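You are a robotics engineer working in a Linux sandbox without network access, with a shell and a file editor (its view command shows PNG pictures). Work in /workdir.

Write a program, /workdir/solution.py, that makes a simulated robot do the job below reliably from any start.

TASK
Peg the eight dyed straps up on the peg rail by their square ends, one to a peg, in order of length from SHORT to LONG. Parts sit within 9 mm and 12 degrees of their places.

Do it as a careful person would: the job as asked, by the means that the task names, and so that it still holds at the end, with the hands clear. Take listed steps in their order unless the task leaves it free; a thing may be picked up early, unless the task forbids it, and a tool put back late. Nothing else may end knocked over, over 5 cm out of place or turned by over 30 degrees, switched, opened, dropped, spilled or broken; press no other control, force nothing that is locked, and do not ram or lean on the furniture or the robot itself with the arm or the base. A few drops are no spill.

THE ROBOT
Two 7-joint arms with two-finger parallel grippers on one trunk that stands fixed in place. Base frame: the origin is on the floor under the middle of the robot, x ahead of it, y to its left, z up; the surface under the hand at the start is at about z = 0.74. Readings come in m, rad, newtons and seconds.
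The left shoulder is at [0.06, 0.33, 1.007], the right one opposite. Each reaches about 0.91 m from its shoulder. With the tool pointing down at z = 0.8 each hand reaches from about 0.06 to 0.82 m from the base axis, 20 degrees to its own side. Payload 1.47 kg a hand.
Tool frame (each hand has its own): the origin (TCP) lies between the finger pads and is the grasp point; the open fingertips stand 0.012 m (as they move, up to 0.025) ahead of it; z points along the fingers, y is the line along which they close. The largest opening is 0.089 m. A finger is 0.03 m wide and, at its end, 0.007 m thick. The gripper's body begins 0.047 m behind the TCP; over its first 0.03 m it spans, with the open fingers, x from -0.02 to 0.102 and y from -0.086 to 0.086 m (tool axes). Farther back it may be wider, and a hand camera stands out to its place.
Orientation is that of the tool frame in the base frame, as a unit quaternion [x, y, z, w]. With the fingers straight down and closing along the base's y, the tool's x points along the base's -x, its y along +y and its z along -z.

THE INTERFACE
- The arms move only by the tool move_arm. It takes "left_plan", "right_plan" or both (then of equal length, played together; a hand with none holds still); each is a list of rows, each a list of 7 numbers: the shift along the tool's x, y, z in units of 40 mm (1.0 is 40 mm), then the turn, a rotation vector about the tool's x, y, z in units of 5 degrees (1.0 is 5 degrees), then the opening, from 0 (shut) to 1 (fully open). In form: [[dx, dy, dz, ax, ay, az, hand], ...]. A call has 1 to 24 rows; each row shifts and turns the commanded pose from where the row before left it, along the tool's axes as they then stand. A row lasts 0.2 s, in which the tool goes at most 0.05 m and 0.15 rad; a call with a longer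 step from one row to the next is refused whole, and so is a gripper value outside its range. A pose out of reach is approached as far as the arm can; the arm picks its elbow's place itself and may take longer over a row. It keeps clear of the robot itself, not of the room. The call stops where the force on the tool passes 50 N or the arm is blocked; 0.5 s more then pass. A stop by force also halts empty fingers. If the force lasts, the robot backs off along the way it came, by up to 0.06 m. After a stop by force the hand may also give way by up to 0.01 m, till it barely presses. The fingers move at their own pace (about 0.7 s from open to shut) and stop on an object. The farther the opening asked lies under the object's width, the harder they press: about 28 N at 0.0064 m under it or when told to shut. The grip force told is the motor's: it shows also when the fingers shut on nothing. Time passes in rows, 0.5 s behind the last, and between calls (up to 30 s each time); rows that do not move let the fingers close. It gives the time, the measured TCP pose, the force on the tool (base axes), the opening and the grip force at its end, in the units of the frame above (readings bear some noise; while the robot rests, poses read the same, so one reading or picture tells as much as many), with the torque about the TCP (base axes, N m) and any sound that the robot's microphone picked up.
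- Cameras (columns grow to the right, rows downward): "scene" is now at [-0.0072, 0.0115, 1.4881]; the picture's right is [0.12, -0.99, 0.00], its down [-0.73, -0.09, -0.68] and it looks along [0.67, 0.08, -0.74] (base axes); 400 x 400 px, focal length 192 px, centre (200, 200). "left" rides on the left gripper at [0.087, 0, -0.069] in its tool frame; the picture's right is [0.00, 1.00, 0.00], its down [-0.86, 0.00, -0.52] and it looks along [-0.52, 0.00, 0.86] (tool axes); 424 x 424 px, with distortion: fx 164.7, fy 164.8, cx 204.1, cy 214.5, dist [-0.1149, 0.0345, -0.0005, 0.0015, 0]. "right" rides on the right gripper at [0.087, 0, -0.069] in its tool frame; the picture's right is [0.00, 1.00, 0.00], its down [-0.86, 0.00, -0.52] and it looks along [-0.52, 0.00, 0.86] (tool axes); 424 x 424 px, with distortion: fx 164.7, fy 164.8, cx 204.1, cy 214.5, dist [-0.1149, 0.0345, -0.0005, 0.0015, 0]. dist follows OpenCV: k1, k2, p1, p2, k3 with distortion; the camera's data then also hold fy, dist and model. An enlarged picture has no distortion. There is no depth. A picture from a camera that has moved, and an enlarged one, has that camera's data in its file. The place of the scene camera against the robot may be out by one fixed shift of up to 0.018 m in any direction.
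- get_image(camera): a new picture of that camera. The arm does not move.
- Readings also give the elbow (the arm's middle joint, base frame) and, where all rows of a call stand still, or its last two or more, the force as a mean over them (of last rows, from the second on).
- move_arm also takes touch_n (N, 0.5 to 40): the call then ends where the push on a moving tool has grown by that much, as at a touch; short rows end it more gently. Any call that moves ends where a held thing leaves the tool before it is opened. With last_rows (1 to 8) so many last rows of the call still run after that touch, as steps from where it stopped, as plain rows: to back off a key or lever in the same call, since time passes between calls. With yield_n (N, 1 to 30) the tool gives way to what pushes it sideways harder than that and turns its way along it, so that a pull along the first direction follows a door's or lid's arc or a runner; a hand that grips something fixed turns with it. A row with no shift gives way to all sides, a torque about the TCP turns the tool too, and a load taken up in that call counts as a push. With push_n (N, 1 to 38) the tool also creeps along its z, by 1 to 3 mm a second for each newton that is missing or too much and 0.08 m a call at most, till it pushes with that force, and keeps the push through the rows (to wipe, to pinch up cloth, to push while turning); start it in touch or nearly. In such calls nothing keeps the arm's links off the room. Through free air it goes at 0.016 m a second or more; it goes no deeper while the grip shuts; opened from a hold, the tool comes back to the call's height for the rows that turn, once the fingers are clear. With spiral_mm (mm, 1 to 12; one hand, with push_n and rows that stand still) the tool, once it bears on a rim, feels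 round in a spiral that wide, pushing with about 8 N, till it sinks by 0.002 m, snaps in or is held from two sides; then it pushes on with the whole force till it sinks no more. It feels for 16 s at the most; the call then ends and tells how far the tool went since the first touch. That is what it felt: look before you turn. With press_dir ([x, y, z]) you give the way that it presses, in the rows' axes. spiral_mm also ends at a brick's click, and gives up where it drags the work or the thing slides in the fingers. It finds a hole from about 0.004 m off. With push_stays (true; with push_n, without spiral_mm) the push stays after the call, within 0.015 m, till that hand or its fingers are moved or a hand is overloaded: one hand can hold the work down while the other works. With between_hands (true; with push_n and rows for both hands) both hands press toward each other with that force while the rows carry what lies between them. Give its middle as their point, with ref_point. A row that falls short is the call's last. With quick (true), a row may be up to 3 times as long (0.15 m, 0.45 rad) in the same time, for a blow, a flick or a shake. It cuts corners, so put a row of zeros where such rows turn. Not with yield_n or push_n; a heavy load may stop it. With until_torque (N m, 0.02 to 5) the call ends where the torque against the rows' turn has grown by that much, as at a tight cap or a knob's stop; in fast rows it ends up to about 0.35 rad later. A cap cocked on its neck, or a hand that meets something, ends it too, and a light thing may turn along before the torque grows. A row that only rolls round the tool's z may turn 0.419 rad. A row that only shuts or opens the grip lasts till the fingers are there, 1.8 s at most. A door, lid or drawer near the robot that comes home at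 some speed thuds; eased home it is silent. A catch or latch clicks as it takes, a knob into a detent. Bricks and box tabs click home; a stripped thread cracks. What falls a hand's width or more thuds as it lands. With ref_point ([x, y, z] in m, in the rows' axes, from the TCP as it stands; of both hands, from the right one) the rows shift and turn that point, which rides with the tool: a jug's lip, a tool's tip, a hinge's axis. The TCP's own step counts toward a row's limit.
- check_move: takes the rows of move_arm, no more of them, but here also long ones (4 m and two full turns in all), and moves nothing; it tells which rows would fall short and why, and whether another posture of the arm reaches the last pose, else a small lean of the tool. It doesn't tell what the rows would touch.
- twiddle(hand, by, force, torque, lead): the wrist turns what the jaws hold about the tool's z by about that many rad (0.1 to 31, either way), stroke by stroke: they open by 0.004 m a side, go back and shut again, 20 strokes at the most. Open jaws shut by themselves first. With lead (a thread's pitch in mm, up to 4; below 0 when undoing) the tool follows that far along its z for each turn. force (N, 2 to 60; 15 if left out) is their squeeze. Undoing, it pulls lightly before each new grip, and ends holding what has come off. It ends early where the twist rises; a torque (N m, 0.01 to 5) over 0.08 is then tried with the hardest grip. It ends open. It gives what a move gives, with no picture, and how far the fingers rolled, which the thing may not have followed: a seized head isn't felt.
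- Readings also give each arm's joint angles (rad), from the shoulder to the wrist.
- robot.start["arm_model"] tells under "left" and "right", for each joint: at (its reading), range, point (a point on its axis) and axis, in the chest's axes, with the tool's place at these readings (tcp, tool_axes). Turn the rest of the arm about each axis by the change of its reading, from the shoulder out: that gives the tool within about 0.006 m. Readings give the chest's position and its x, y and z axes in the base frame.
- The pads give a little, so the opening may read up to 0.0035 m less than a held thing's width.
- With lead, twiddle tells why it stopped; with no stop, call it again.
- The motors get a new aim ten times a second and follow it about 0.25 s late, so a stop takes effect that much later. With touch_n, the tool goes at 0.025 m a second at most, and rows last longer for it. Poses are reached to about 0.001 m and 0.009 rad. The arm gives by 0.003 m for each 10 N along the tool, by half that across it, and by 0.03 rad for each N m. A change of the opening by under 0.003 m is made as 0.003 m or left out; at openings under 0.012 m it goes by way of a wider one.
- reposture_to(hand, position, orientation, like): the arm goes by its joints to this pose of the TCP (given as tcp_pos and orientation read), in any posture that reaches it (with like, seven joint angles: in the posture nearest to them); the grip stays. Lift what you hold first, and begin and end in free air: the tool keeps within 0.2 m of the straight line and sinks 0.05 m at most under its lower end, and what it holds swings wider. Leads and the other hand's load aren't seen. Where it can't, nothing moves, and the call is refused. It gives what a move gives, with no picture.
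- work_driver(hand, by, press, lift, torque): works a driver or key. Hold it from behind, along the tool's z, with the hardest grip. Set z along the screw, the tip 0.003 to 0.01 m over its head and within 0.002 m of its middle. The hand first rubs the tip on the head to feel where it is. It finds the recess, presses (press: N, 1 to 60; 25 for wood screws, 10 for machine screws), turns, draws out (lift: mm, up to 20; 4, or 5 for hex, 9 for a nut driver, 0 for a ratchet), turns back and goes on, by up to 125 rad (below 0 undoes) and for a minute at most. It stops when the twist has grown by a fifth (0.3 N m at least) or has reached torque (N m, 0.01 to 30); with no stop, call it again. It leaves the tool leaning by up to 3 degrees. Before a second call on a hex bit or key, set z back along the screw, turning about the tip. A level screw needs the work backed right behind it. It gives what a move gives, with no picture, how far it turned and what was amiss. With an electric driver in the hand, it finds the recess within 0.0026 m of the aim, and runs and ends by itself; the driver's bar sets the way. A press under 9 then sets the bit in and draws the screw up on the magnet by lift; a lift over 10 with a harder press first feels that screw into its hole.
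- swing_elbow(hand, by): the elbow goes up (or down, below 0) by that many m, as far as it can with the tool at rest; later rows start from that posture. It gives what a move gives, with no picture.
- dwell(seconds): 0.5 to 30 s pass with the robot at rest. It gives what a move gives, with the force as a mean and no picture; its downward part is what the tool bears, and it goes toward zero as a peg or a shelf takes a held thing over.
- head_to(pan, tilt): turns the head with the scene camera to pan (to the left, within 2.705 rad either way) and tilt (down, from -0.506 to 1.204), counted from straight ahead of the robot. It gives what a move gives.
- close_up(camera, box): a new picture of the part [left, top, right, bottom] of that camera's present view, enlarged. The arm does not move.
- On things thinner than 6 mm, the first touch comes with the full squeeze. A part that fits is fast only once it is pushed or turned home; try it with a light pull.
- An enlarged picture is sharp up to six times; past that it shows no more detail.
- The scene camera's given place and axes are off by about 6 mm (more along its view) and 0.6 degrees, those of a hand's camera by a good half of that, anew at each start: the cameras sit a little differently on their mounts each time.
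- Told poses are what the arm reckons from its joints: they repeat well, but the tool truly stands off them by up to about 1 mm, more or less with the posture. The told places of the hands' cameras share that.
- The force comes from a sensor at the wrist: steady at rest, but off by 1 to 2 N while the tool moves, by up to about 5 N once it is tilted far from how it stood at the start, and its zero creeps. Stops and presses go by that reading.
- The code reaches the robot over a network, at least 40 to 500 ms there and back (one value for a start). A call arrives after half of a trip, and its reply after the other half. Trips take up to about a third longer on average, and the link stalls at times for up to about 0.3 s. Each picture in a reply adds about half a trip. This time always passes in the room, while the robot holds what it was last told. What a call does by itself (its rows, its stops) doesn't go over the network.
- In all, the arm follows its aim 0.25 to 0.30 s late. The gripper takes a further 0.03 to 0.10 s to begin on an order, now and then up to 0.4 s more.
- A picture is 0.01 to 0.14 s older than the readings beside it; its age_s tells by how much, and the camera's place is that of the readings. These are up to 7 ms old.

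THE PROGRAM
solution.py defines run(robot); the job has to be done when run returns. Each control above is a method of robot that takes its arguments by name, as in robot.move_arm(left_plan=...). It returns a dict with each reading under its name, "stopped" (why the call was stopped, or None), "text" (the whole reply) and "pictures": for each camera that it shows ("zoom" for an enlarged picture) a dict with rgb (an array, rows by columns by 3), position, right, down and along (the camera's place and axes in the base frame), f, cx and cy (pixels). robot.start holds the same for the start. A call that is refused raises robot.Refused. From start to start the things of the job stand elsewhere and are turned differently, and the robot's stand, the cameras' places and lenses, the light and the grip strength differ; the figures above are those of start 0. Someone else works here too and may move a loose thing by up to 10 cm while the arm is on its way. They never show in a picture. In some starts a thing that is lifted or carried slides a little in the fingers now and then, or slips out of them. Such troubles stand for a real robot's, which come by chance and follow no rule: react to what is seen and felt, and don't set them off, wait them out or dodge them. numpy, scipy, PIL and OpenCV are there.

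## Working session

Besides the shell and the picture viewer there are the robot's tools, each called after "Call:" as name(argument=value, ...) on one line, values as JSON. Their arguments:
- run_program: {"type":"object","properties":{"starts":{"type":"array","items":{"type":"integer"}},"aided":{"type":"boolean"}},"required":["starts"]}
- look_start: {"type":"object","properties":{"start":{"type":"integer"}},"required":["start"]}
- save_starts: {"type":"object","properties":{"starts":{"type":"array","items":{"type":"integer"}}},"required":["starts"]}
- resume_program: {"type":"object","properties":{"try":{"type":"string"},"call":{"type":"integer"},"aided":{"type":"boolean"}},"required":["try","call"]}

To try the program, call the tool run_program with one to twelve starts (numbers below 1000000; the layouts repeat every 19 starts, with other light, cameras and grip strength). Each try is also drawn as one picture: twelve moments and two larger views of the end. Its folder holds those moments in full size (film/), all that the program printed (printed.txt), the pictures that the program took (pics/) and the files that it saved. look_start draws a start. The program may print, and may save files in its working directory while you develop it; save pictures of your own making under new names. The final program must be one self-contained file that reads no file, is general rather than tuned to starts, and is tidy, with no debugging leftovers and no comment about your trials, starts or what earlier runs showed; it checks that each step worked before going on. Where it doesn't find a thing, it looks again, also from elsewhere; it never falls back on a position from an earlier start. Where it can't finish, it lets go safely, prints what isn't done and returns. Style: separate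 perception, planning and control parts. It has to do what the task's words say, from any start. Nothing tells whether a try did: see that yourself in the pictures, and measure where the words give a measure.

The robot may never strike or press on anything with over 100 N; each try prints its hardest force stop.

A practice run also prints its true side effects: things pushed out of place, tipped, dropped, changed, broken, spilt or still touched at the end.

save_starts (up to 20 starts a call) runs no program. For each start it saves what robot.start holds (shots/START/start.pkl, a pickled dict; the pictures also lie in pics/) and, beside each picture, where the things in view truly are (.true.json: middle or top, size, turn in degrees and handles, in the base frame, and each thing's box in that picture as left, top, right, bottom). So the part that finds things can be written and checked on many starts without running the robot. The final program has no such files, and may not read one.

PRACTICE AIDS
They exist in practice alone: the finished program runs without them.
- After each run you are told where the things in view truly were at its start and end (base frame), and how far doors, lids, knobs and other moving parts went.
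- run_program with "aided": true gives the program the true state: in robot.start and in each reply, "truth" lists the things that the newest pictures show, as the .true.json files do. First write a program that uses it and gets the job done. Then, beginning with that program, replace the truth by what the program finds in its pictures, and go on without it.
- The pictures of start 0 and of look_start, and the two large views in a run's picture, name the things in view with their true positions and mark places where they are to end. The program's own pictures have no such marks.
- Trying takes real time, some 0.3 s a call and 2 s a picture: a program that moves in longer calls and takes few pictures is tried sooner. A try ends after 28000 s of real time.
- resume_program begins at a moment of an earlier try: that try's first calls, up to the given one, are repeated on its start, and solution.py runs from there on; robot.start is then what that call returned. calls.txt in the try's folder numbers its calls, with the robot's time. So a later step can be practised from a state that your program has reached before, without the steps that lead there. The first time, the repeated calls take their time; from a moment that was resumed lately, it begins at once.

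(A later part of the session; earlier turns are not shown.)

```bash
cd /workdir && wc -l dev/src/*.py && cat dev/src/a_head.py dev/src/b_see.py
```

```text
  118 dev/src/a_head.py
  346 dev/src/b_see.py
  351 dev/src/c_plan.py
  118 dev/src/d_ctl.py
  379 dev/src/e_job.py
 1312 total
"""Peg eight straps up on a rail by their square ends, in order of length from SHORT to LONG.

One hand takes a strap by its edges and holds it upright under its peg. The other presses the peg
open; the strap is raised into it, and let go once a light pull shows that the peg holds it.
Lengths are in metres, angles in radians and forces in newtons.
"""
from dataclasses import dataclass, replace
from functools import lru_cache
from itertools import islice, product

import cv2
import numpy as np
from scipy import ndimage
from scipy.optimize import least_squares, linear_sum_assignment
from scipy.spatial.transform import Rotation

HANDS = ("left", "right")
OTHER = {"left": "right", "right": "left"}
SIDE = {"left": 1, "right": -1}
UP = np.array([0.0, 0.0, 1.0])

TABLE = 0.74
COUNT = 8
STRAP_WIDTH, STRAP_THICKNESS = 0.019, 0.003
TAPER = [(0.0158, 0.0095), (0.0089, 0.0076), (0.0034, 0.0043), (0, 0)]  # (from point, half width)
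REST_HEIGHT = 0.018             # of the ribs that the straps lie on
PEG_PITCH, PEG_WIDTH = 0.06, 0.013
PEG_TIP = (-0.0048, -0.035)     # lower front edge of a peg: (ahead of, above) its hinge
PEG_TAIL = (-0.0115, 0.032)     # upper front edge
SEAT = (-0.001, -0.0135)        # square end of a strap that is pegged up
SIGN_OFFSET = 0.26              # from the middle of the rail to the middle of a sign
SAME_LENGTH = 0.007             # measures that differ by less are of one strap

FULL_OPENING, OPENING = 0.089, 0.036
FINGER_AHEAD, FINGER_WIDTH, FINGER_THICKNESS = 0.024, 0.03, 0.007
PAD_CORNER, TIP_CORNER = (-0.015, 0.021), (0.014, 0.024)    # (x, z) of the fingers' outline


class Setback(Exception):
    """A step did not work out."""


# ======================================================================================= geometry

class Pose:
    """A frame: its origin p and its axes (the columns of R). pose @ x maps points or poses."""

    def __init__(self, p=(0, 0, 0), R=np.eye(3)):
        self.p, self.R = np.array(p, float), np.array(R, float)

    def __matmul__(self, other):
        if isinstance(other, Pose):
            return Pose(self @ other.p, self.R @ other.R)
        return np.asarray(other) @ self.R.T + self.p

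    def inverse(self):
        return Pose(-self.R.T @ self.p, self.R.T)

    def moved(self, shift):
        return Pose(self.p + shift, self.R)

    def turn_to(self, other):
        """The rotation vector, in own axes, that leads to the other's orientation."""
        return Rotation.from_matrix(self.R.T @ other.R).as_rotvec()

    def toward(self, other, share):
        return (self @ turned(*self.turn_to(other) * share)).moved((other.p - self.p) * share)


def turned(x=0.0, y=0.0, z=0.0):
    return Pose(R=Rotation.from_rotvec([x, y, z]).as_matrix())


def norm(v):
    return np.linalg.norm(v, axis=-1)


def unit(v):
    return v / (norm(v)[..., None] + 1e-12)


@dataclass
class Strap:
    """Its frame lies in the middle of the square end: x runs to the point, z into the face."""
    pose: Pose
    length: float

    def at(self, share):
        return self.pose @ np.multiply.outer(share, [self.length, 0, 0])

    def slid(self, along):
        return replace(self, pose=self.pose @ Pose([along, 0, 0]))

    def covers(self, points):
        local = self.pose.inverse() @ points - (self.length / 2, 0, 0)
        return (abs(local[:, :2]) < (self.length / 2 + 0.01, STRAP_WIDTH / 2)).all()


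@dataclass
class Rail:
    """Its frame lies amid the pegs' hinges: x away from the robot, y to the left, z up."""
    pose: Pose

    def peg(self, index, point=(0, 0)):
        """A point (ahead of, above) the hinge of a peg; pegs count from the left."""
        return self.pose @ [point[0], ((COUNT - 1) / 2 - index) * PEG_PITCH, point[1]]

    def shift(self, ahead=0.0, left=0.0, up=0.0):
        return self.pose.R @ [ahead, left, up]

    def seat(self, index):
        """The pose of a strap that hangs in this peg."""
        return Pose(self.peg(index, SEAT), self.pose.R @ turned(y=np.pi / 2).R)

    def depth(self, points):
        """How far points lie behind the plane that the straps hang in."""
        return (points - self.pose.p) @ self.pose.R[:, 0]


# ===================================================================================== perception

CLEAR, FAINT = 0.44, 0.25    # support needed to find a strap, and to confirm an expected one

# How far a fit may shift a strap, turn it (both in its own axes) and change its length.
LEVEL = np.array([0.01, 0.01, 0, 0, 0, 0.1, 0.02])
LOOSE = np.array([0.01, 0.01, 0.01, 0, 0.1, 0.1, 0.02])
GRIPPED = np.array([0.01, 0.001, 0.0005, 0, 0.15, 0.01, 0])
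PEGGED = np.array([0.01, 0.01, 0, 0, 0, 0.1, 0])


class View:
    """A picture with its camera. The camera's frame: x to the right, y down, z along the view."""

    def __init__(self, picture, correction=Pose()):
        axes = np.column_stack([picture["right"], picture["down"], picture["along"]])
        self.pose = Pose(picture["position"], Rotation.from_matrix(axes).as_matrix()) @ correction
        self.focal = np.array([picture["f"], picture.get("fy", picture["f"])])
        self.centre = np.array([picture["cx"], picture["cy"]]) - 0.5
        self.radial = picture.get("dist", (0, 0))[:2]
        self.rgb = np.asarray(picture["rgb"], np.float32)

    def pixels(self, points):
        local = self.pose.inverse() @ points
        flat = local[..., :2] / np.maximum(local[..., 2:], 1e-3)
        square = np.minimum((flat ** 2).sum(-1, keepdims=True), 3)
        bend = 1 + self.radial[0] * square + self.radial[1] * square ** 2
        return flat * bend * self.focal + self.centre

    def rays(self, pixels):
        """The directions of these pixels of an undistorted view."""
        flat = (pixels - self.centre) / self.focal
        return np.insert(flat, 2, 1, axis=-1) @ self.pose.R.T

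    def on_level(self, pixels, height):
        rays = self.rays(pixels)
        return self.pose.p + rays * (height - self.pose.p[2]) / np.minimum(rays[..., 2:], -1e-3)

    def pixel_size(self, points):
        return abs((points - self.pose.p) @ self.pose.R[:, 2:]) / self.focal[0]

    def shows(self, points):
        pixels = self.pixels(points)
        return ((pixels > 1) & (pixels < len(self.rgb) - 2)).all(-1)

    def sample(self, grid):
        """What is seen at a two-dimensional array of points."""
        return cv2.remap(self.rgb, self.pixels(grid).astype(np.float32), None, cv2.INTER_LINEAR,
                         borderMode=cv2.BORDER_REPLICATE)

    def colours(self, grid):
        """The same with the hues stressed, so that shadows count for less."""
        rgb = self.sample(grid)
        return rgb + 2 * (rgb - rgb.mean(2, keepdims=True))


def patches(mask, least):
    """Boxes (left, top, right, bottom) round the patches of a mask that have so many pixels."""
    stats = cv2.connectedComponentsWithStats(mask.astype(np.uint8))[2][1:]
    stats = stats[stats[:, 4] >= least]
    return np.c_[stats[:, :2], stats[:, :2] + stats[:, 2:4]] - 0.5


def mount_correction(view, tool, opening):
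    """How a hand's camera truly sits on its mount, from the dark fingers before a light ground."""
    brightness = cv2.blur(view.rgb, (3, 3)).max(2)
    boxes = patches(brightness < 0.55 * np.percentile(brightness, 75), brightness.size / 25)
    if len(boxes) != 2:
        return None
    left, right = boxes[boxes[:, 0].argsort()]
    marks = tool @ [(PAD_CORNER[0], -opening / 2, PAD_CORNER[1]),
                    (PAD_CORNER[0], opening / 2, PAD_CORNER[1]), (TIP_CORNER[0], 0, TIP_CORNER[1])]

    def misfit(shift):
        pixels = view.pixels(marks - view.pose.R @ shift)
        return pixels[(0, 1, 2), (0, 0, 1)] - (left[2], right[0], (left[1] + right[1]) / 2)

    shift = least_squares(misfit, np.zeros(3)).x
    return Pose(shift) if norm(shift) < 0.02 else None


def peg_spots(view):
    """The middles of the strongly coloured patches in a view; wood's hues do not count."""
    rgb = cv2.GaussianBlur(view.rgb, (0, 0), 0.7)
    brightness = rgb.min(2)
    red, green, blue = (rgb / np.median(rgb[brightness >= np.percentile(brightness, 80)], 0)).T
    excess = np.max([blue - np.maximum(red, green), green - red, 0.8 * (red - 2 * green + blue)], 0)
    boxes = patches((excess > 0.08 + 0.1 * (red + green + blue)).T, 12)
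    return (boxes[:, :2] + boxes[:, 2:]) / 2


def find_rail(view):
    """The rail, roughly: a level row of evenly spaced coloured spots, seen from above."""
    rays = view.rays(peg_spots(view))
    rays = rays[rays[:, 2] < -0.1]
    rays /= -rays[:, 2:]
    best, least = None, 0.15 * PEG_PITCH
    for first, last in product(rays, rays):
        across = first - last
        if across[1] <= abs(across[0]):
            continue
        drop = (COUNT - 1) * PEG_PITCH / norm(across)
        error = drop * norm(np.linspace(first, last, COUNT)[:, None] - rays).min(1).max()
        middle = view.pose.p + drop * (first + last) / 2
        if error < least and middle[2] > TABLE + 0.15:
            best, least = Rail(turned(z=np.arctan2(-across[0], across[1])).moved(middle)), error
    return best


def fit_rail(views, rail):
    """The rail that fits the pegs in these views best, or None if they do not bear it out."""
    corners = np.array([[rail.pose.inverse() @ rail.peg(index, (face * ahead, above))
                         + (0, side * PEG_WIDTH / 2, 0)
                         for ahead, above in (PEG_TIP, PEG_TAIL)
                         for face in (1, -1) for side in (1, -1)] for index in range(COUNT)])

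    def middle(view, index, change):
        pixels = view.pixels(rail.pose @ turned(z=change[3]).moved(change[:3]) @ corners[index])
        return (pixels.min(0) + pixels.max(0)) / 2

    def misfit(change):
        offsets = [spots - middle(view, index, change) for view, spots, index in pegs]
        return np.concatenate([offset[norm(offset).argmin()] for offset in offsets])

    sightings = [(view, peg_spots(view)) for view in views]
    for _ in range(2):
        pegs = [(view, spots, index) for view, spots in sightings for index in range(COUNT)
                if len(spots) and view.shows(rail.pose @ corners[index]).all()]
        if len(pegs) < 4:
            return None
        fit = least_squares(misfit, np.zeros(4), loss="soft_l1", x_scale=0.01)
        rail = Rail(rail.pose @ turned(z=fit.x[3]).moved(fit.x[:3]))
    return rail if np.median(abs(fit.fun)) < 3 else None


def read_sign(view, rail, side):
    """How much better the sign at one end of the rail reads as SHORT than as LONG."""
    up, left = np.mgrid[0.035:0:-0.0005, 0.04:-0.04:-0.0005]
    grid = np.dstack([np.full_like(up, 0.006), left + side * SIGN_OFFSET, up])
    darkness = -view.sample(rail.pose @ grid).mean(2)

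    def match(word):
        ink = cv2.putText(np.zeros((80, 300), np.uint8), word, (10, 60), cv2.FONT_HERSHEY_SIMPLEX,
                          2, 255, 9)
        x, y, width, height = cv2.boundingRect(ink)
        ink = cv2.resize(ink[y:y + height, x:x + width], (106, 24), interpolation=cv2.INTER_AREA)
        return cv2.matchTemplate(darkness, ink.astype(np.float32), cv2.TM_CCOEFF_NORMED).max()

    return match("SHORT") - match("LONG")


def overhead(views, middle, span):
    """Views from one place, joined into one that looks straight down: a pixel to a millimetre."""
    eye, size = views[0].pose.p, int(1000 * span)
    offset = 1000 * (middle - eye)
    joined = View({"position": eye, "right": (0, -1, 0), "down": (-1, 0, 0), "along": -UP,
                   "f": -offset[2], "cx": size / 2 + offset[1], "cy": size / 2 + offset[0],
                   "rgb": np.zeros((size, size, 3))})
    grid = joined.on_level(np.indices((size, size)).T, middle[2])
    for view in views:
        joined.rgb = np.where(view.shows(grid)[..., None], view.sample(grid), joined.rgb)
    return joined


@lru_cache
def outline(length):
    """Points round a strap's face, in its frame: on the edge, their outward directions, points of
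    the face close by, and which part of the strap they belong to."""
    corners = np.array([(0, 0, 0), (0, STRAP_WIDTH / 2, 0), (0.008, STRAP_WIDTH / 2, 0)]
                       + [(length - back, half, 0) for back, half in TAPER])
    counts, parts = (3, 2, 24, 1, 2, 2), ("square", "square", "sides", "point", "point", "point")
    edge = np.repeat(np.arange(len(counts)), counts)
    share = np.concatenate([(np.arange(count) + 0.5) / count for count in counts])
    along = np.diff(corners, axis=0)[edge]
    half = corners[edge] + along * share[:, None] - UP * STRAP_THICKNESS / 2
    points, outward = (np.r_[some, some * (1, -1, 1)] for some in (half, unit(np.cross(UP, along))))
    face = np.clip(points, (0.012, -0.004, -1), (length - 0.018, 0.004, 1))
    return points, outward, face, np.tile(np.repeat(parts, counts), 2)


def in_sight(view, strap, hidden):
    """Which points of a strap's outline a view shows, if this stretch of the strap is hidden."""
    points = outline(strap.length)[0]
    return view.shows(strap.pose @ points) & (np.digitize(points[:, 0], hidden) != 1)


def support(view, strap, hidden=(0, 0)):
    """How clearly the view shows the least clear part of this strap's outline: 1 at best."""
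    shown = in_sight(view, strap, hidden)
    if shown.sum() < 16:
        return 0.0
    points, outward, face, part = (values[shown] for values in outline(strap.length))
    margin = outward * (0.0008 + 1.2 * view.pixel_size(strap.pose @ points))
    face, inner, outer = view.colours(strap.pose @ [face, points - margin, points + margin])
    inner, outer = norm(inner - face), norm(outer - face)
    clearness = (outer - inner) / (outer + inner + 8)
    return min(clearness[part == kind].mean() for kind in set(part))


def find_edges(view, strap, reach):
    """Where the face's colour ends within reach of the outline (with no reach: the sharpest edges
    right at it). Gives their pixels and normals; these are zero where there is no edge."""
    points, outward, face, _ = outline(strap.length)
    points, outward = strap.pose @ points, outward @ strap.pose.R.T
    pixel = view.pixel_size(points)
    offsets = np.linspace(-1, 1, 61) * np.maximum(reach, 1.5 * pixel)
    inner, outer = (view.colours(points[:, None] + outward[:, None] * (offsets + s)[..., None])
                    for s in (-pixel, pixel))
    strength = step = norm(outer - inner)
    if reach:
        colours = view.colours(strap.pose @ face[:, None])
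        colours = [np.median(colours[abs(face[:, 0] - x) < 3 * reach], 0) for x in face[:, 0]]
        strength = 1 / (norm(inner - colours) + 30) - 1 / (norm(outer - colours) + 30)
    best = ndimage.gaussian_filter1d(strength, 3, mode="constant").argmax(1)
    best = np.arange(len(best)), best
    edges = points + outward * offsets[best][:, None]
    pixels = view.pixels(edges)
    tangents = unit(view.pixels(edges + 1e-4 * np.cross(strap.pose.R[:, 2], outward)) - pixels)
    return pixels, tangents[:, ::-1] * (1, -1) * (step[best] > 7)[:, None]


def fit_strap(view, strap, spread, reach=0.008, hidden=(0, 0)):
    """Fit a strap's outline, but for a hidden stretch, to the edges within reach."""
    def varied(x):
        change = x * spread
        length = strap.length + change[6]
        middle = turned(*change[3:6]).moved(change[:3] + (strap.length / 2, 0, 0))
        return Strap(strap.pose @ middle @ Pose([-length / 2, 0, 0]), length)

    def misfit(x):
        trial = varied(x)
        errors = ((view.pixels(trial.pose @ outline(trial.length)[0]) - edges) * normals).sum(1)
        return np.r_[leeway * np.arcsinh(errors[shown] / leeway), 0.5 * x]

    x = np.zeros(len(spread))
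    for within in (reach, reach / 2, reach / 4, 0):
        shown, leeway = in_sight(view, varied(x), hidden), 0.3 + 100 * within
        edges, normals = find_edges(view, varied(x), within)
        x = least_squares(misfit, x, max_nfev=20).x
    return varied(x)


def best_run(gains):
    """The first and last index of the run with the greatest sum, and that sum."""
    sums = np.r_[0, np.cumsum(gains)]
    last = (sums - np.minimum.accumulate(sums)).argmax()
    first = sums[:last + 1].argmin()
    return first, last - 1, sums[last] - sums[first]


def find_bands(view, height):
    """Plain, level bands of a strap's width along straight edges: their ends, best first."""
    detector = cv2.createLineSegmentDetector()
    lines = [detector.detect(view.rgb[..., k].astype(np.uint8))[0] for k in (0, 2)]
    lines = np.reshape([line for some in lines if some is not None for line in some], (-1, 2, 2))
    stations = np.arange(-0.24, 0.24, 0.002)
    lanes = np.array([-0.7, -0.33, -0.16, 0.16, 0.33, 0.7]) * STRAP_WIDTH
    bands = []
    for (a, b), side in product(view.on_level(lines, height), (1, -1)):
        if not 0.025 < norm(b - a) < 0.3:
            continue
        along = unit(b - a)
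        across = np.cross(UP, along)
        spine = (a + b + side * STRAP_WIDTH * across) / 2 + np.outer(stations, along)
        strip = view.colours(spine[:, None] + np.outer(lanes, across))
        face = strip[:, 1:-1].mean(1)
        colour = np.median(face[abs(stations) < norm(b - a) / 2], 0)
        alike = (norm(face - colour) < 20 + 0.22 * norm(colour)) & view.shows(spine)
        edged = (norm(strip[:, (0, -1)] - face[:, None]).min(1)
                 > 8 + 2 * norm(strip[:, 1:-1] - face[:, None]).max(1))
        first, last, score = best_run(np.where(alike, np.where(edged, 1, -0.4), -0.7))
        if score > 25:
            bands.append((score, spine[first], spine[last]))
    return [band[1:] for band in sorted(bands, key=lambda band: -band[0])]


def lying_between(square, point):
    """The level strap whose upper face runs between these points."""
    along = unit(point - square)
    axes = np.column_stack([along, np.cross(along, UP), -UP])
    return Strap(Pose(square - UP * STRAP_THICKNESS / 2, axes), norm(point - square))


def find_straps(view, height, spread, least=CLEAR):
    """The straps that lie in a view at about this height, the clearest first."""
    straps, tried = [], []
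    for a, b in find_bands(view, height):
        middle = (a + b) / 2
        if (any(strap.covers(np.array([a + middle, b + middle]) / 2) for strap in straps)
                or sum(norm(middle - other) < 0.004 for other in tried) > 1):
            continue
        tried.append(middle)
        fits = [fit_strap(view, lying_between(square, end + tip * unit(end - square)), spread)
                for square, end in ((a, b), (b, a)) for tip in (0, 0.008)]
        strap = max(fits, key=lambda fit: support(view, fit))
        whole = 0.08 < strap.length < 0.27 and view.shows(strap.at([0, 1])).all()
        if whole and support(view, strap) > least:
            straps.append(strap)
    return sorted(straps, key=lambda strap: -support(view, strap))


def find_lying(view, expected):
    """How a strap lies, seen from close by: level on its rest or the table, or else aslant."""
    def is_it(strap):
        return (support(view, strap) > FAINT and view.shows(strap.at([-0.02, 1.02])).all()
                and abs(strap.length - expected.length) < SAME_LENGTH)

    strap = fit_strap(view, fit_strap(view, expected, LEVEL, 0.01), LOOSE, 0.004)
    if not is_it(strap):
        strap = next(filter(is_it, find_straps(view, TABLE + REST_HEIGHT / 2, LOOSE, FAINT)), None)
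    if strap is None:
        return None
    face = strap.at([0, 1]) + UP * STRAP_THICKNESS / 2
    for height in TABLE + STRAP_THICKNESS + np.array([REST_HEIGHT, 0]):
        if abs(np.maximum(face[:, 2], TABLE) - height).max() < 0.005:
            level = lying_between(*view.on_level(view.pixels(face), height))
            strap = fit_strap(view, level, LEVEL, 0.004)
    return strap if is_it(strap) else None


def find_held(view, tool, expected, least):
    """How a strap sits in the fingers, or None if it is not made out. Its tilt is told well only
    where the square end shows; changes too small to be told are not believed."""
    past_fingers = (expected.pose.inverse() @ tool.p)[0] + 0.6 * FINGER_WIDTH
    for slide in (0, 0.015, -0.015):
        strap = expected.slid(slide)
        for _ in range(2):
            strap = fit_strap(view, strap, GRIPPED, 0.012, (-1, past_fingers))
        if support(view, strap, (-1, past_fingers)) > least and view.shows(strap.at(0.94)):
            break
    else:
        return None
    whole, doubt = fit_strap(view, strap, GRIPPED, 0.016, (1e-4, past_fingers)), 0.008
    if support(view, whole, (1e-4, past_fingers)) > FAINT:
        strap, doubt = whole, 0.0035
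    slide, _, tilt = expected.pose.inverse() @ strap.pose.p
    return strap if abs(tilt) > doubt else expected.slid(slide if abs(slide) > 0.003 else 0)


def hangs(view, expected):
    """Whether a view shows this strap hanging in its peg."""
    hidden = (-1, 0.035)
    spread = PEGGED * np.r_[view.shows(expected.at(1.06)), np.ones(6)]
    strap = fit_strap(view, expected, spread, 0.01, hidden)
    return support(view, strap, hidden) > CLEAR and norm(strap.at(0.5) - expected.at(0.5)) < 0.012
```

```bash
cd /workdir && cat dev/src/c_plan.py dev/src/d_ctl.py
```

```text
# ======================================================================================= planning

PARK = np.array([0.1, -0.8, 0.0, 2.2, 0.0, 1.6, -2.2])
LIMIT_MARGIN = 0.2
TRANSIT_GAP, WORK_GAP = 0.025, 0.004
FINGER_BALLS = 6
PRESS_GAP, TOUCH_OVERRUN = 0.007, 0.0017      # before a peg's tail, and past it once it is felt
PRESS_STROKE, PRESS_TRAVEL = 0.016, 0.0105    # asked of the arm, and needed at the peg's tail
STRETCHED, MOST_INWARD = 0.5, 0.98            # the elbow's bend, and its swivel


def hand_balls(opening):
    """Balls (x, y, z, radius) that cover a hand, in its tool frame; the fingers come first."""
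    half = opening / 2
    paired = [(0.011, half + 0.003, 0.020, 0.005), (-0.011, half + 0.003, 0.020, 0.005),
              (0, half + 0.002, -0.002, 0.015), (0, half + 0.015, -0.028, 0.018),
              (0, 0.043 + 0.6 * half, -0.048, 0.015), (0, 0.026, -0.072, 0.032),
              (0, 0.022, -0.10, 0.036), (0, 0.012, -0.135, 0.042), (0, 0.04, -0.17, 0.016),
              (-0.046, 0.015, -0.092, 0.017), (-0.046, 0.015, -0.112, 0.017),
              (0.086, 0.007, -0.078, 0.018)]
    single = [(0.058, 0, -0.105, 0.016), (0, 0, -0.17, 0.044), (0, 0, -0.21, 0.044),
              (0, 0, -0.255, 0.047)]
    return np.array([(x, y * s, z, r) for x, y, z, r in paired for s in (1, -1)] + single)


class Arm:
    """Kinematics and bulk of one arm. Postures are rows of seven joint angles."""

    def __init__(self, start, hand):
        model = start["arm_model"][hand]
        chest = np.array(start["chest position"])
        self.side = SIDE[hand]
        self.at = np.array(model["at"])
        self.low, self.high = np.array(model["range"]).T
        self.points = np.array(model["point"]) + chest
        self.axes = unit(np.array(model["axis"]))
        self.cross = [np.cross(np.eye(3), axis) for axis in self.axes]
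        self.tool = Pose(model["tcp"] + chest,
                         Rotation.from_matrix(np.transpose(model["tool_axes"])).as_matrix())

    def forward(self, q):
        """Tool positions, tool axes, joint points and joint axes of the postures."""
        R, t = np.tile(np.eye(3), (len(q), 1, 1)), np.zeros((len(q), 3))
        points, axes = np.zeros((2, len(q), 7, 3))
        for i, cross in enumerate(self.cross):
            points[:, i], axes[:, i] = R @ self.points[i] + t, R @ self.axes[i]
            angle = (q[:, i] - self.at[i])[:, None, None]
            R = R @ (np.eye(3) + np.sin(angle) * cross + (1 - np.cos(angle)) * (cross @ cross))
            t = points[:, i] - R @ self.points[i]
        return R @ self.tool.p + t, R @ self.tool.R, points, axes

    def pose(self, posture):
        p, R = self.forward(posture[None])[:2]
        return Pose(p[0], R[0])

    def solve(self, pose, q, rounds):
        """The postures nearest to q that reach the pose, and which of them do."""
        low, high = self.low + LIMIT_MARGIN, self.high - LIMIT_MARGIN
        for _ in range(rounds):
            p, R, points, axes = self.forward(q)
            D = pose.R @ R.transpose(0, 2, 1)
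            spin = (D - D.transpose(0, 2, 1))[:, (2, 0, 1), (1, 2, 0)]
            spin = unit(spin) * np.arctan2(norm(spin), np.einsum("nii->n", D) - 1)[:, None]
            error = np.c_[pose.p - p, 0.3 * spin]
            J = np.concatenate([np.cross(axes, p[:, None] - points), 0.3 * axes], 2)
            damping = (1e-6 + 0.02 * norm(error) ** 2)[:, None, None] * np.eye(6)
            step = J @ np.linalg.solve(J.transpose(0, 2, 1) @ J + damping, error[..., None])
            step /= np.maximum(1, 2 * abs(step).max(1, keepdims=True))
            q = np.clip(q + step[..., 0], low, high)
        return q, norm(error) < 5e-4

    def swivel(self, q):
        """How far the elbow is swung outward from upright, about the line to the wrist."""
        shoulder, elbow, wrist = self.forward(q)[2][:, (1, 3, 4)].transpose(1, 0, 2)
        line = unit(wrist - shoulder)
        up = unit(UP - line * line[:, 2:])
        return self.side * np.arctan2(*((elbow - shoulder) * [np.cross(up, line), up]).sum(2))

    def balls(self, q, carried):
        """Centres and radii of balls over the tool (given in its frame) and then the links."""
        p, R, points, axes = self.forward(q)
        shoulder, upper, elbow, wrist = points[:, 1:5].transpose(1, 0, 2)
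        fore = axes[:, 4] * ((elbow - wrist) * axes[:, 4]).sum(1, keepdims=True)
        a, b, c = (axes[:, 1::2] * self.side).transpose(1, 0, 2)
        links = [(wrist + 0.058 * c, 0.048), (wrist - 0.012 * c, 0.05),
                 (wrist + 0.15 * fore + 0.058 * c, 0.048), (wrist + 0.3 * fore + 0.015 * c, 0.052),
                 (wrist + 0.47 * fore, 0.05), (wrist + 0.63 * fore + 0.02 * b, 0.058),
                 ((elbow + wrist) / 2 + 0.35 * fore + 0.06 * b, 0.06), (elbow + 0.065 * b, 0.06),
                 (elbow, 0.06), (0.2 * shoulder + 0.8 * upper, 0.06),
                 (0.45 * shoulder + 0.55 * upper - 0.03 * a, 0.062),
                 (0.7 * shoulder + 0.3 * upper - 0.07 * a, 0.065), (shoulder - 0.075 * a, 0.07),
                 (shoulder, 0.075), (shoulder - 0.1 * UP, 0.08), (shoulder - 0.2 * UP, 0.08)]
        on_tool = p[:, None] + carried[:, :3] @ R.transpose(0, 2, 1)
        centres = np.concatenate([on_tool, np.stack([centre for centre, _ in links], 1)], 1)
        return centres, np.r_[carried[:, 3], [radius for _, radius in links]]


def furniture(rail, hung, lying):
    """The frame and the boxes (low corner, high corner) in it that the arms keep off."""
    if rail is None:
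        return Pose(), np.array([[(0.5, -2, 0), (2, 2, 1.08)], [(-1, 0.62, 0), (2, 2, 2)],
                                 [(-1, -2, 0), (2, -0.62, 2)]])
    end, table = (COUNT - 1) / 2 * PEG_PITCH, TABLE - rail.pose.p[2]
    boxes = [[(0.002, -end - 0.1, -0.022), (0.03, end + 0.1, 0.03)], [(0.16, -2, -1), (2, 2, 1)]]
    for s in (1, -1):
        boxes += [[(-0.002, s * (end + 0.032), -1), (0.04, s * (end + 0.072), 0)],
                  [(-0.24, s * (end + 0.032), -1), (0, s * (end + 0.072), table + 0.015)],
                  [(-2, s * 0.72, -1), (2, s * 2, 1)]]
    if lying:
        ends = rail.pose.inverse() @ np.vstack([strap.at([0, 1]) for strap in lying])
        boxes.append([ends.min(0) - (0.01, 0.03, 1), ends.max(0) + (0.01, 0.03, 0.001)])
    for index in range(COUNT):
        y = end - index * PEG_PITCH
        boxes.append([(PEG_TAIL[0], y - 0.007, PEG_TIP[1]), (0.012, y + 0.007, PEG_TAIL[1])])
        if index in hung:
            boxes.append([(-0.004, y - 0.012, SEAT[1] - hung[index]), (0.002, y + 0.012, 0)])
    return rail.pose, np.sort(boxes, 1)


class Space:
    """What one arm may do, with what it holds, among the furniture and beside the other arm."""

    def __init__(self, arms, hand, other_posture, obstacles, opening=OPENING, load=None):
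        self.arm, (self.frame, self.boxes) = arms[hand], obstacles
        self.random = np.random.default_rng(0)
        self.carried = hand_balls(opening)
        self.working = FINGER_BALLS
        self.loaded = load is not None
        if self.loaded:
            spine = load.at(np.linspace(0.03, 0.97, 8))
            self.carried = np.r_[np.c_[spine, np.full(len(spine), 0.014)], self.carried]
            self.working += len(spine)
        centres, radii = arms[OTHER[hand]].balls(other_posture[None], hand_balls(OPENING))
        mast = [(-0.04, 0, z) for z in np.arange(0.8, 1.6, 0.1)]
        self.others, self.other_radii = np.r_[centres[0], mast], np.r_[radii, [0.1] * len(mast)]

    def gap(self, q, at_work=False):
        """The least clearance of each posture. At work, fingers and load may touch things."""
        centres, radii = self.arm.balls(q, self.carried[self.working if at_work else 0:])
        gap = centres[..., 2] - TABLE
        local = self.frame.inverse() @ centres
        for low, high in self.boxes:
            gap = np.minimum(gap, norm(local - np.clip(local, low, high)))
        squares = ((centres ** 2).sum(2)[..., None] - 2 * centres @ self.others.T
                   + (self.others ** 2).sum(1))
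        gap = np.minimum(gap, (np.sqrt(abs(squares)) - self.other_radii).min(2) - 0.008)
        own = norm(centres[:, :-12, None] - centres[:, None, -7:]) - radii[-7:]
        gap[:, :-12] = np.minimum(gap[:, :-12], own.min(2))
        elbow_room = 0.15 * (self.arm.swivel(q) + MOST_INWARD)
        return np.minimum((gap - radii)[:, :-3].min(1), elbow_room)

    def trace(self, q, poses):
        """Follow straight tool moves from postures q at poses[0]: the last postures and a cost."""
        cost = np.zeros(len(q))
        for start, end in zip(poses[:1] + poses, poses):
            steps = int(norm(end.p - start.p) / 0.04 + norm(start.turn_to(end)) / 0.2) + 1
            for share in np.arange(1, steps + 1) / steps:
                before = q
                q, reached = self.arm.solve(start.toward(end, share), q, 5)
                gap = self.gap(q, at_work=True)
                spare = np.minimum(q - self.arm.low, self.arm.high - q)
                strain = (12 * (np.clip(0.6 - spare, 0, 1) ** 2).sum(1) + 2 * norm(q - before)
                          + 3 * np.clip(1 - gap / 0.04, 0, 1) ** 2)
                cost = np.where(reached & (gap > WORK_GAP), np.maximum(cost, strain), np.inf)
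        return q, cost

    def postures(self, poses):
        """All ways to make these straight moves: first postures, last postures and costs."""
        seeds = np.random.default_rng(0).uniform([-0.5, -0.6, -1.8, 0.8, -2.6, -1.2, -2.8],
                                                 [2.2, 1.5, 1.2, 2.6, 2.6, 1.8, 2.8], (80, 7))
        first, reached = self.arm.solve(poses[0], seeds, 30)
        first = first[reached]
        last, cost = self.trace(first, poses)
        good = np.isfinite(cost)
        return first[good], last[good], cost[good]

    def path(self, start, goal):
        """Postures from start to goal with free straight joint moves between them, or None."""
        ends = np.array([start, goal])
        margin = min(TRANSIT_GAP, self.gap(ends).min() - 0.002)
        tools = self.arm.forward(ends)[0]
        slack = 0.07 if self.loaded else 0.25

        def reach(a, b):
            """The postures from a toward b that are free, and whether that is all of them."""
            q = np.linspace(a, b, int(abs(b - a).max() / 0.04) + 2)
            p = self.arm.forward(q)[0]
            near = ((p > tools.min(0) - slack) & (p < tools.max(0) + slack)).all(1)
            free = near & (self.gap(q) > margin)
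            return (q, True) if free.all() else (q[:max(free.argmin(), 1)], False)

        def shortened(route):
            dense = np.vstack([np.linspace(a, b, 5)[1:] for a, b in zip(route, route[1:])])
            result = [start]
            while len(dense):
                k = next((k for k in range(len(dense) - 1, 0, -1)
                          if reach(result[-1], dense[k])[1]), 0)
                result.append(dense[k])
                dense = dense[k + 1:]
            return result

        if reach(start, goal)[1]:
            return [start, goal]
        random, first, last = self.random, self.arm.pose(start), self.arm.pose(goal)
        trees = [[[start]], [[goal]]]
        for attempt in range(300):
            share, spread = random.uniform(), min(1.0, 0.15 + attempt / 100)
            aim = first.toward(last, share).moved(random.normal([-0.03, 0, 0.03], 0.1) * spread)
            seed = start + share * (goal - start) + random.normal(0, spread, 7)
            target = self.arm.solve(aim @ turned(*random.normal(0, spread / 2, 3)), seed[None], 6)
            target, routes = target[0][0], [None, None]
            for k in (0, 1) if attempt % 2 else (1, 0):
                route = min(trees[k], key=lambda route: norm(route[-1] - target))
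                free, joined = reach(route[-1], target)
                target = free[-1 if joined else 2 * len(free) // 3]
                routes[k] = route + [target]
                trees[k].append(routes[k])
            if joined:
                return shortened(routes[0] + routes[1][-2::-1])
        return None


@dataclass
class Grasp:
    """A hold on a strap's edges, so far from its square end. The tool leans toward the point (or
    away, if below 0), and has its camera on the point's side unless reversed."""
    station: float
    lean: float
    reverse: bool = False

    def on(self, strap):
        """The tool's pose in the strap's frame, with the fingertips as deep as the table lets."""
        bite = np.clip((strap.pose @ [self.station, 0, 0])[2] - TABLE, 0.0015, 0.011)
        reach = (bite - FINGER_WIDTH / 2 * abs(np.sin(self.lean))) / np.cos(self.lean)
        return (Pose([self.station, 0, 0]) @ turned(y=-self.lean) @ turned(z=np.pi * self.reverse)
                @ Pose([0, 0, reach - FINGER_AHEAD]))

    def nearby(self, strap):
        """Others along the strap that leave room for the peg and keep the point in view."""
        stations = self.station + np.array([-0.018, 0.018, -0.036, 0.036])
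        return [replace(self, station=station) for station in stations
                if station > 0.042 and 0.04 < strap.length - station < 0.12]


@dataclass
class Carry:
    """A way to move a strap, with the postures to begin fetching it and delivering it in."""
    cost: float
    hand: str
    grasp: Grasp
    to_peg: bool
    fetching: np.ndarray
    delivering: np.ndarray


def centred(held):
    """A strap, in the tool's frame, once the closing fingers have set it straight between them."""
    along, across = unit(held.pose.R[:, 0] * (1, 0, 1)), (0, np.sign(held.pose.R[1, 1]), 0)
    axes = np.column_stack([along, across, np.cross(along, across)])
    return replace(held, pose=Pose(held.pose.p * (1, 0, 1), axes))


def fetch_moves(rail, strap, tool):
    """Tool poses: looking at the strap, over it, at it, lifted, drawn out from the rail, clear."""
    at = strap.pose @ tool
    over = at.moved(0.025 * UP)
    hover = at.moved(rail.shift(-np.clip(rail.depth(at.p) + 0.12, 0, 0.2), 0, 0.07))
    under = np.clip(rail.depth(np.r_[strap.at([0, 1]), [at.p + rail.shift(0.06)]]).max() + 0.06,
                    0, None)
    drawn = over.moved(rail.shift(-under))
    return [hover, over, at, over, drawn, drawn.moved(0.06 * UP)]


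def hang_moves(rail, peg, held):
    """Tool poses: before the peg, lowered, under it, in it, upright in it, withdrawn.
    A strap that was taken with a lean goes in aslant, which keeps the wrist off the table."""
    lean = np.arcsin(-held.pose.R[2, 0])
    upright = rail.seat(peg) @ held.pose.inverse()
    aslant = rail.seat(peg) @ turned(y=np.clip(0.6 * lean, 0, 0.2)) @ held.pose.inverse()
    way_in = [(-0.05, 0.01), (-0.035, -0.027), (-0.004, -0.027), (-0.002, 0)]
    return ([aslant.moved(rail.shift(ahead, 0, up)) for ahead, up in way_in]
            + [upright.moved(rail.shift(-0.001)), upright.moved(rail.shift(-0.06, 0, 0.015))])


def press_moves(rail, peg, hand, swing, dip, stroke):
    """Tool poses of the shut hand, camera uppermost: waiting, near the peg's tail, pressing it."""
    R = (rail.pose @ turned(z=-SIDE[hand] * swing) @ turned(y=np.pi / 2 + dip)
         @ turned(z=np.pi)).R
    edge = [0, -SIDE[hand] * (FINGER_THICKNESS - 0.001), FINGER_AHEAD + 0.001]
    touching = Pose(rail.peg(peg, PEG_TAIL) - R @ edge, R)
    return [touching.moved(rail.shift(-0.035, 0, 0.01) - 0.03 * R[:, 2]),
            touching.moved(rail.shift(-PRESS_GAP)), touching.moved(rail.shift(stroke))]


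def plan_carries(spaces, postures, rail, strap, peg, slot):
    """Ways to carry a strap, the best first: to its peg, then, for one that lies awkwardly, back
    to its slot on the rest."""
    def carries(grasps, to_peg):
        for hand, grasp in product(HANDS, grasps):
            tool = grasp.on(strap)
            first, last, cost = spaces[hand].postures(fetch_moves(rail, strap, tool))
            if not len(first):
                continue
            stage, _, delivery = spaces[hand].postures(
                hang_moves(rail, peg, replace(strap, pose=tool.inverse())) if to_peg
                else fetch_moves(rail, slot, tool)[::-1])
            cost += 0.15 * norm(first - postures[hand]) + 2 * abs(grasp.lean)
            cost = cost[:, None] + delivery + 0.5 * norm(last[:, None] - stage)
            if cost.size:
                i, j = np.unravel_index(cost.argmin(), cost.shape)
                yield Carry(cost[i, j], hand, grasp, to_peg, first[i], stage[j])

    middle, raised = strap.length / 2 - 0.008, strap.at(0.5)[2] > TABLE + REST_HEIGHT / 2
    grasps = [Grasp(middle, lean) for lean in np.radians([0, 8, 15, 22] if raised else [0])]
    yield from sorted(carries(grasps, True), key=lambda carry: carry.cost)
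    near_end, toward = (strap.length - 0.035, 1) if strap.pose.R[0, 0] < 0 else (0.02, -1)
    grasps = product((middle, near_end), toward * np.radians([0, 15, 30, 50]), (False, True))
    yield from sorted(carries([Grasp(*how) for how in grasps], False), key=lambda carry: carry.cost)


def plan_press(space, rail, peg, hand):
    """The tool poses that press a peg open and the posture to begin them in, or None."""
    toward = rail.pose.R.T @ (rail.peg(peg) - space.arm.points[0])
    outstretched = np.degrees(np.arctan2(-SIDE[hand] * toward[1], toward[0])), 14
    best, least = None, np.inf
    for place, (swing, dip) in enumerate([(35, 25), (45, 30), (35, 40), (55, 40), outstretched]):
        poses = press_moves(rail, peg, hand, *np.radians([swing, dip]), PRESS_STROKE)
        first, _, cost = space.postures(poses if dip > 14 else poses[:2])
        cost += 0.3 * norm(first - PARK) + 0.5 * place
        if len(first) and cost.min() < least:
            best, least = (poses, first[cost.argmin()]), cost.min()
    return best



def rank(straps, pegs):
    """The length that belongs in each peg, unless the straps' order is in doubt."""
    lengths = sorted(strap.length for strap in straps[:COUNT])
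    if len(lengths) < COUNT or np.diff(lengths).min() < SAME_LENGTH:
        return {}
    return dict(zip(pegs, lengths))


def assign(straps, lengths):
    """For each peg, the strap that seems to be of its length; a fallen one may be foreshortened."""
    pegs = list(lengths)
    errors = np.subtract.outer([strap.length for strap in straps], list(lengths.values()))
    errors = np.minimum(abs(errors) / (5 * SAME_LENGTH), 1)
    return {pegs[j]: replace(straps[i], length=lengths[pegs[j]])
            for i, j in zip(*linear_sum_assignment(errors)) if errors[i, j] < 1}

# ======================================================================================== control

STRIDES = (0.9, 0.45, 0.2, 0.2)    # of the joints in one step; the shortest is all but straight
HEAD_TILT = 0.85
TRIES = 8                          # for each strap


class Body:
    """The robot's moves, readings and cameras."""

    def __init__(self, robot):
        self.robot, self.reading = robot, robot.start
        self.arms = {hand: Arm(robot.start, hand) for hand in HANDS}
        self.aim = {hand: self.pose(hand) for hand in HANDS}
        self.opening = {hand: min(self.width(hand), FULL_OPENING) for hand in HANDS}
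        self.cameras = {name: View(picture) for name, picture in robot.start["pictures"].items()}
        self.mount = {hand: self.pose(hand).inverse() @ self.cameras[hand].pose for hand in HANDS}
        self.correction = {name: Pose() for name in self.cameras}

    def pose(self, hand):
        return Pose(self.reading[hand + "_tcp_pos"],
                    Rotation.from_quat(self.reading[hand + "_orientation"]).as_matrix())

    def posture(self, hand):
        return np.array(self.reading[hand + "_joint angles"])

    def force(self, hand):
        return np.array(self.reading[hand + "_contact_force"])

    def width(self, hand):
        return self.reading[hand + "_grip_width"]

    def is_laden(self, hand):
        return self.opening[hand] == 0 and self.width(hand) > STRAP_THICKNESS / 2

    def call(self, control, **arguments):
        try:
            return getattr(self.robot, control)(**arguments)
        except self.robot.Refused as refusal:
            raise Setback(f"{control} was refused: {refusal}") from None

    def rest(self):
        self.reading = self.call("dwell", seconds=0.5)

    def grip(self, hand, opening):
        self.opening[hand] = opening
        row = [0.0] * 6 + [opening / FULL_OPENING]
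        self.reading = self.call("move_arm", **{hand + "_plan": [row]})

    def move(self, hand, goal, pace=0.015, touch=None):
        """Move the tool straight, by pace in a row. Tells whether it went all the way."""
        start = self.aim[hand]
        way, turn = goal.p - start.p, start.turn_to(goal)
        count = min(24, int(max(norm(way) / pace, norm(turn) / (4 * pace))) + 1)
        rows = [[*(way @ start.toward(goal, k / count).R / count / 0.04).tolist(),
                 *(np.degrees(turn) / count / 5).tolist(), self.opening[hand] / FULL_OPENING]
                for k in range(count)]
        guard = {"touch_n": touch} if touch else {}
        self.reading = self.call("move_arm", **{hand + "_plan": rows}, **guard)
        if not self.reading["stopped"]:
            self.aim[hand] = goal
            return True
        share = (self.pose(hand).p - start.p) @ way / max(way @ way, 1e-9)
        on_line = touch and norm(way) > 0.005
        self.aim[hand] = start.toward(goal, share) if on_line else self.pose(hand)
        return False

    def shift(self, hand, by, **how):
        return self.move(hand, self.aim[hand].moved(by), **how)

    def glide(self, hand, poses, **how):
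        for pose in poses:
            if not self.move(hand, pose, **how):
                raise Setback(f"the {hand} hand was stopped: {self.reading['stopped']}")

    def is_in(self, hand, posture):
        postures = np.array([self.posture(hand), posture])
        now, wanted = self.arms[hand].balls(postures, hand_balls(OPENING))[0]
        return norm(now - wanted).max() < 0.04

    def follow(self, hand, path, stride):
        """Go by the joints through these postures. Tells whether the arm kept to them."""
        for start, end in zip(path, path[1:]):
            for posture in np.linspace(start, end, int(abs(end - start).max() / stride) + 2)[1:]:
                goal = self.arms[hand].pose(posture)
                try:
                    self.reading = self.call(
                        "reposture_to", hand=hand, position=goal.p.tolist(), like=posture.tolist(),
                        orientation=Rotation.from_matrix(goal.R).as_quat().tolist())
                except Setback:
                    if stride > min(STRIDES):
                        return False
                    self.move(hand, goal)
                self.aim[hand] = self.pose(hand) if self.reading["stopped"] else goal
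                if self.reading["stopped"]:
                    raise Setback(f"the {hand} arm was stopped: {self.reading['stopped']}")
                if not self.is_in(hand, posture):
                    return False
        return True

    def turn_head(self, pan, tilt):
        self.reading = self.call("head_to", pan=pan, tilt=tilt)
        self.cameras["scene"] = View(self.call("get_image", camera="scene")["pictures"]["scene"])

    def look(self, name, points, margin=8):
        """An enlarged view that takes in these points, with a margin in pixels."""
        camera = self.cameras[name]
        if name in HANDS:
            camera.pose = self.pose(name) @ self.mount[name]
        told = camera.pose @ self.correction[name].inverse() @ camera.pose.inverse() @ points
        pixels, size = camera.pixels(told).reshape(-1, 2), len(camera.rgb)
        low, high = np.clip([pixels.min(0) - margin, pixels.max(0) + margin], 0, size)
        side = int(max((high - low).max(), size / 6))
        left, top = np.clip((low + high - side) / 2, 0, size - side).astype(int).tolist()
        reply = self.call("close_up", camera=name, box=[left, top, left + side, top + side])
        return View(reply["pictures"]["zoom"], self.correction[name])
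```

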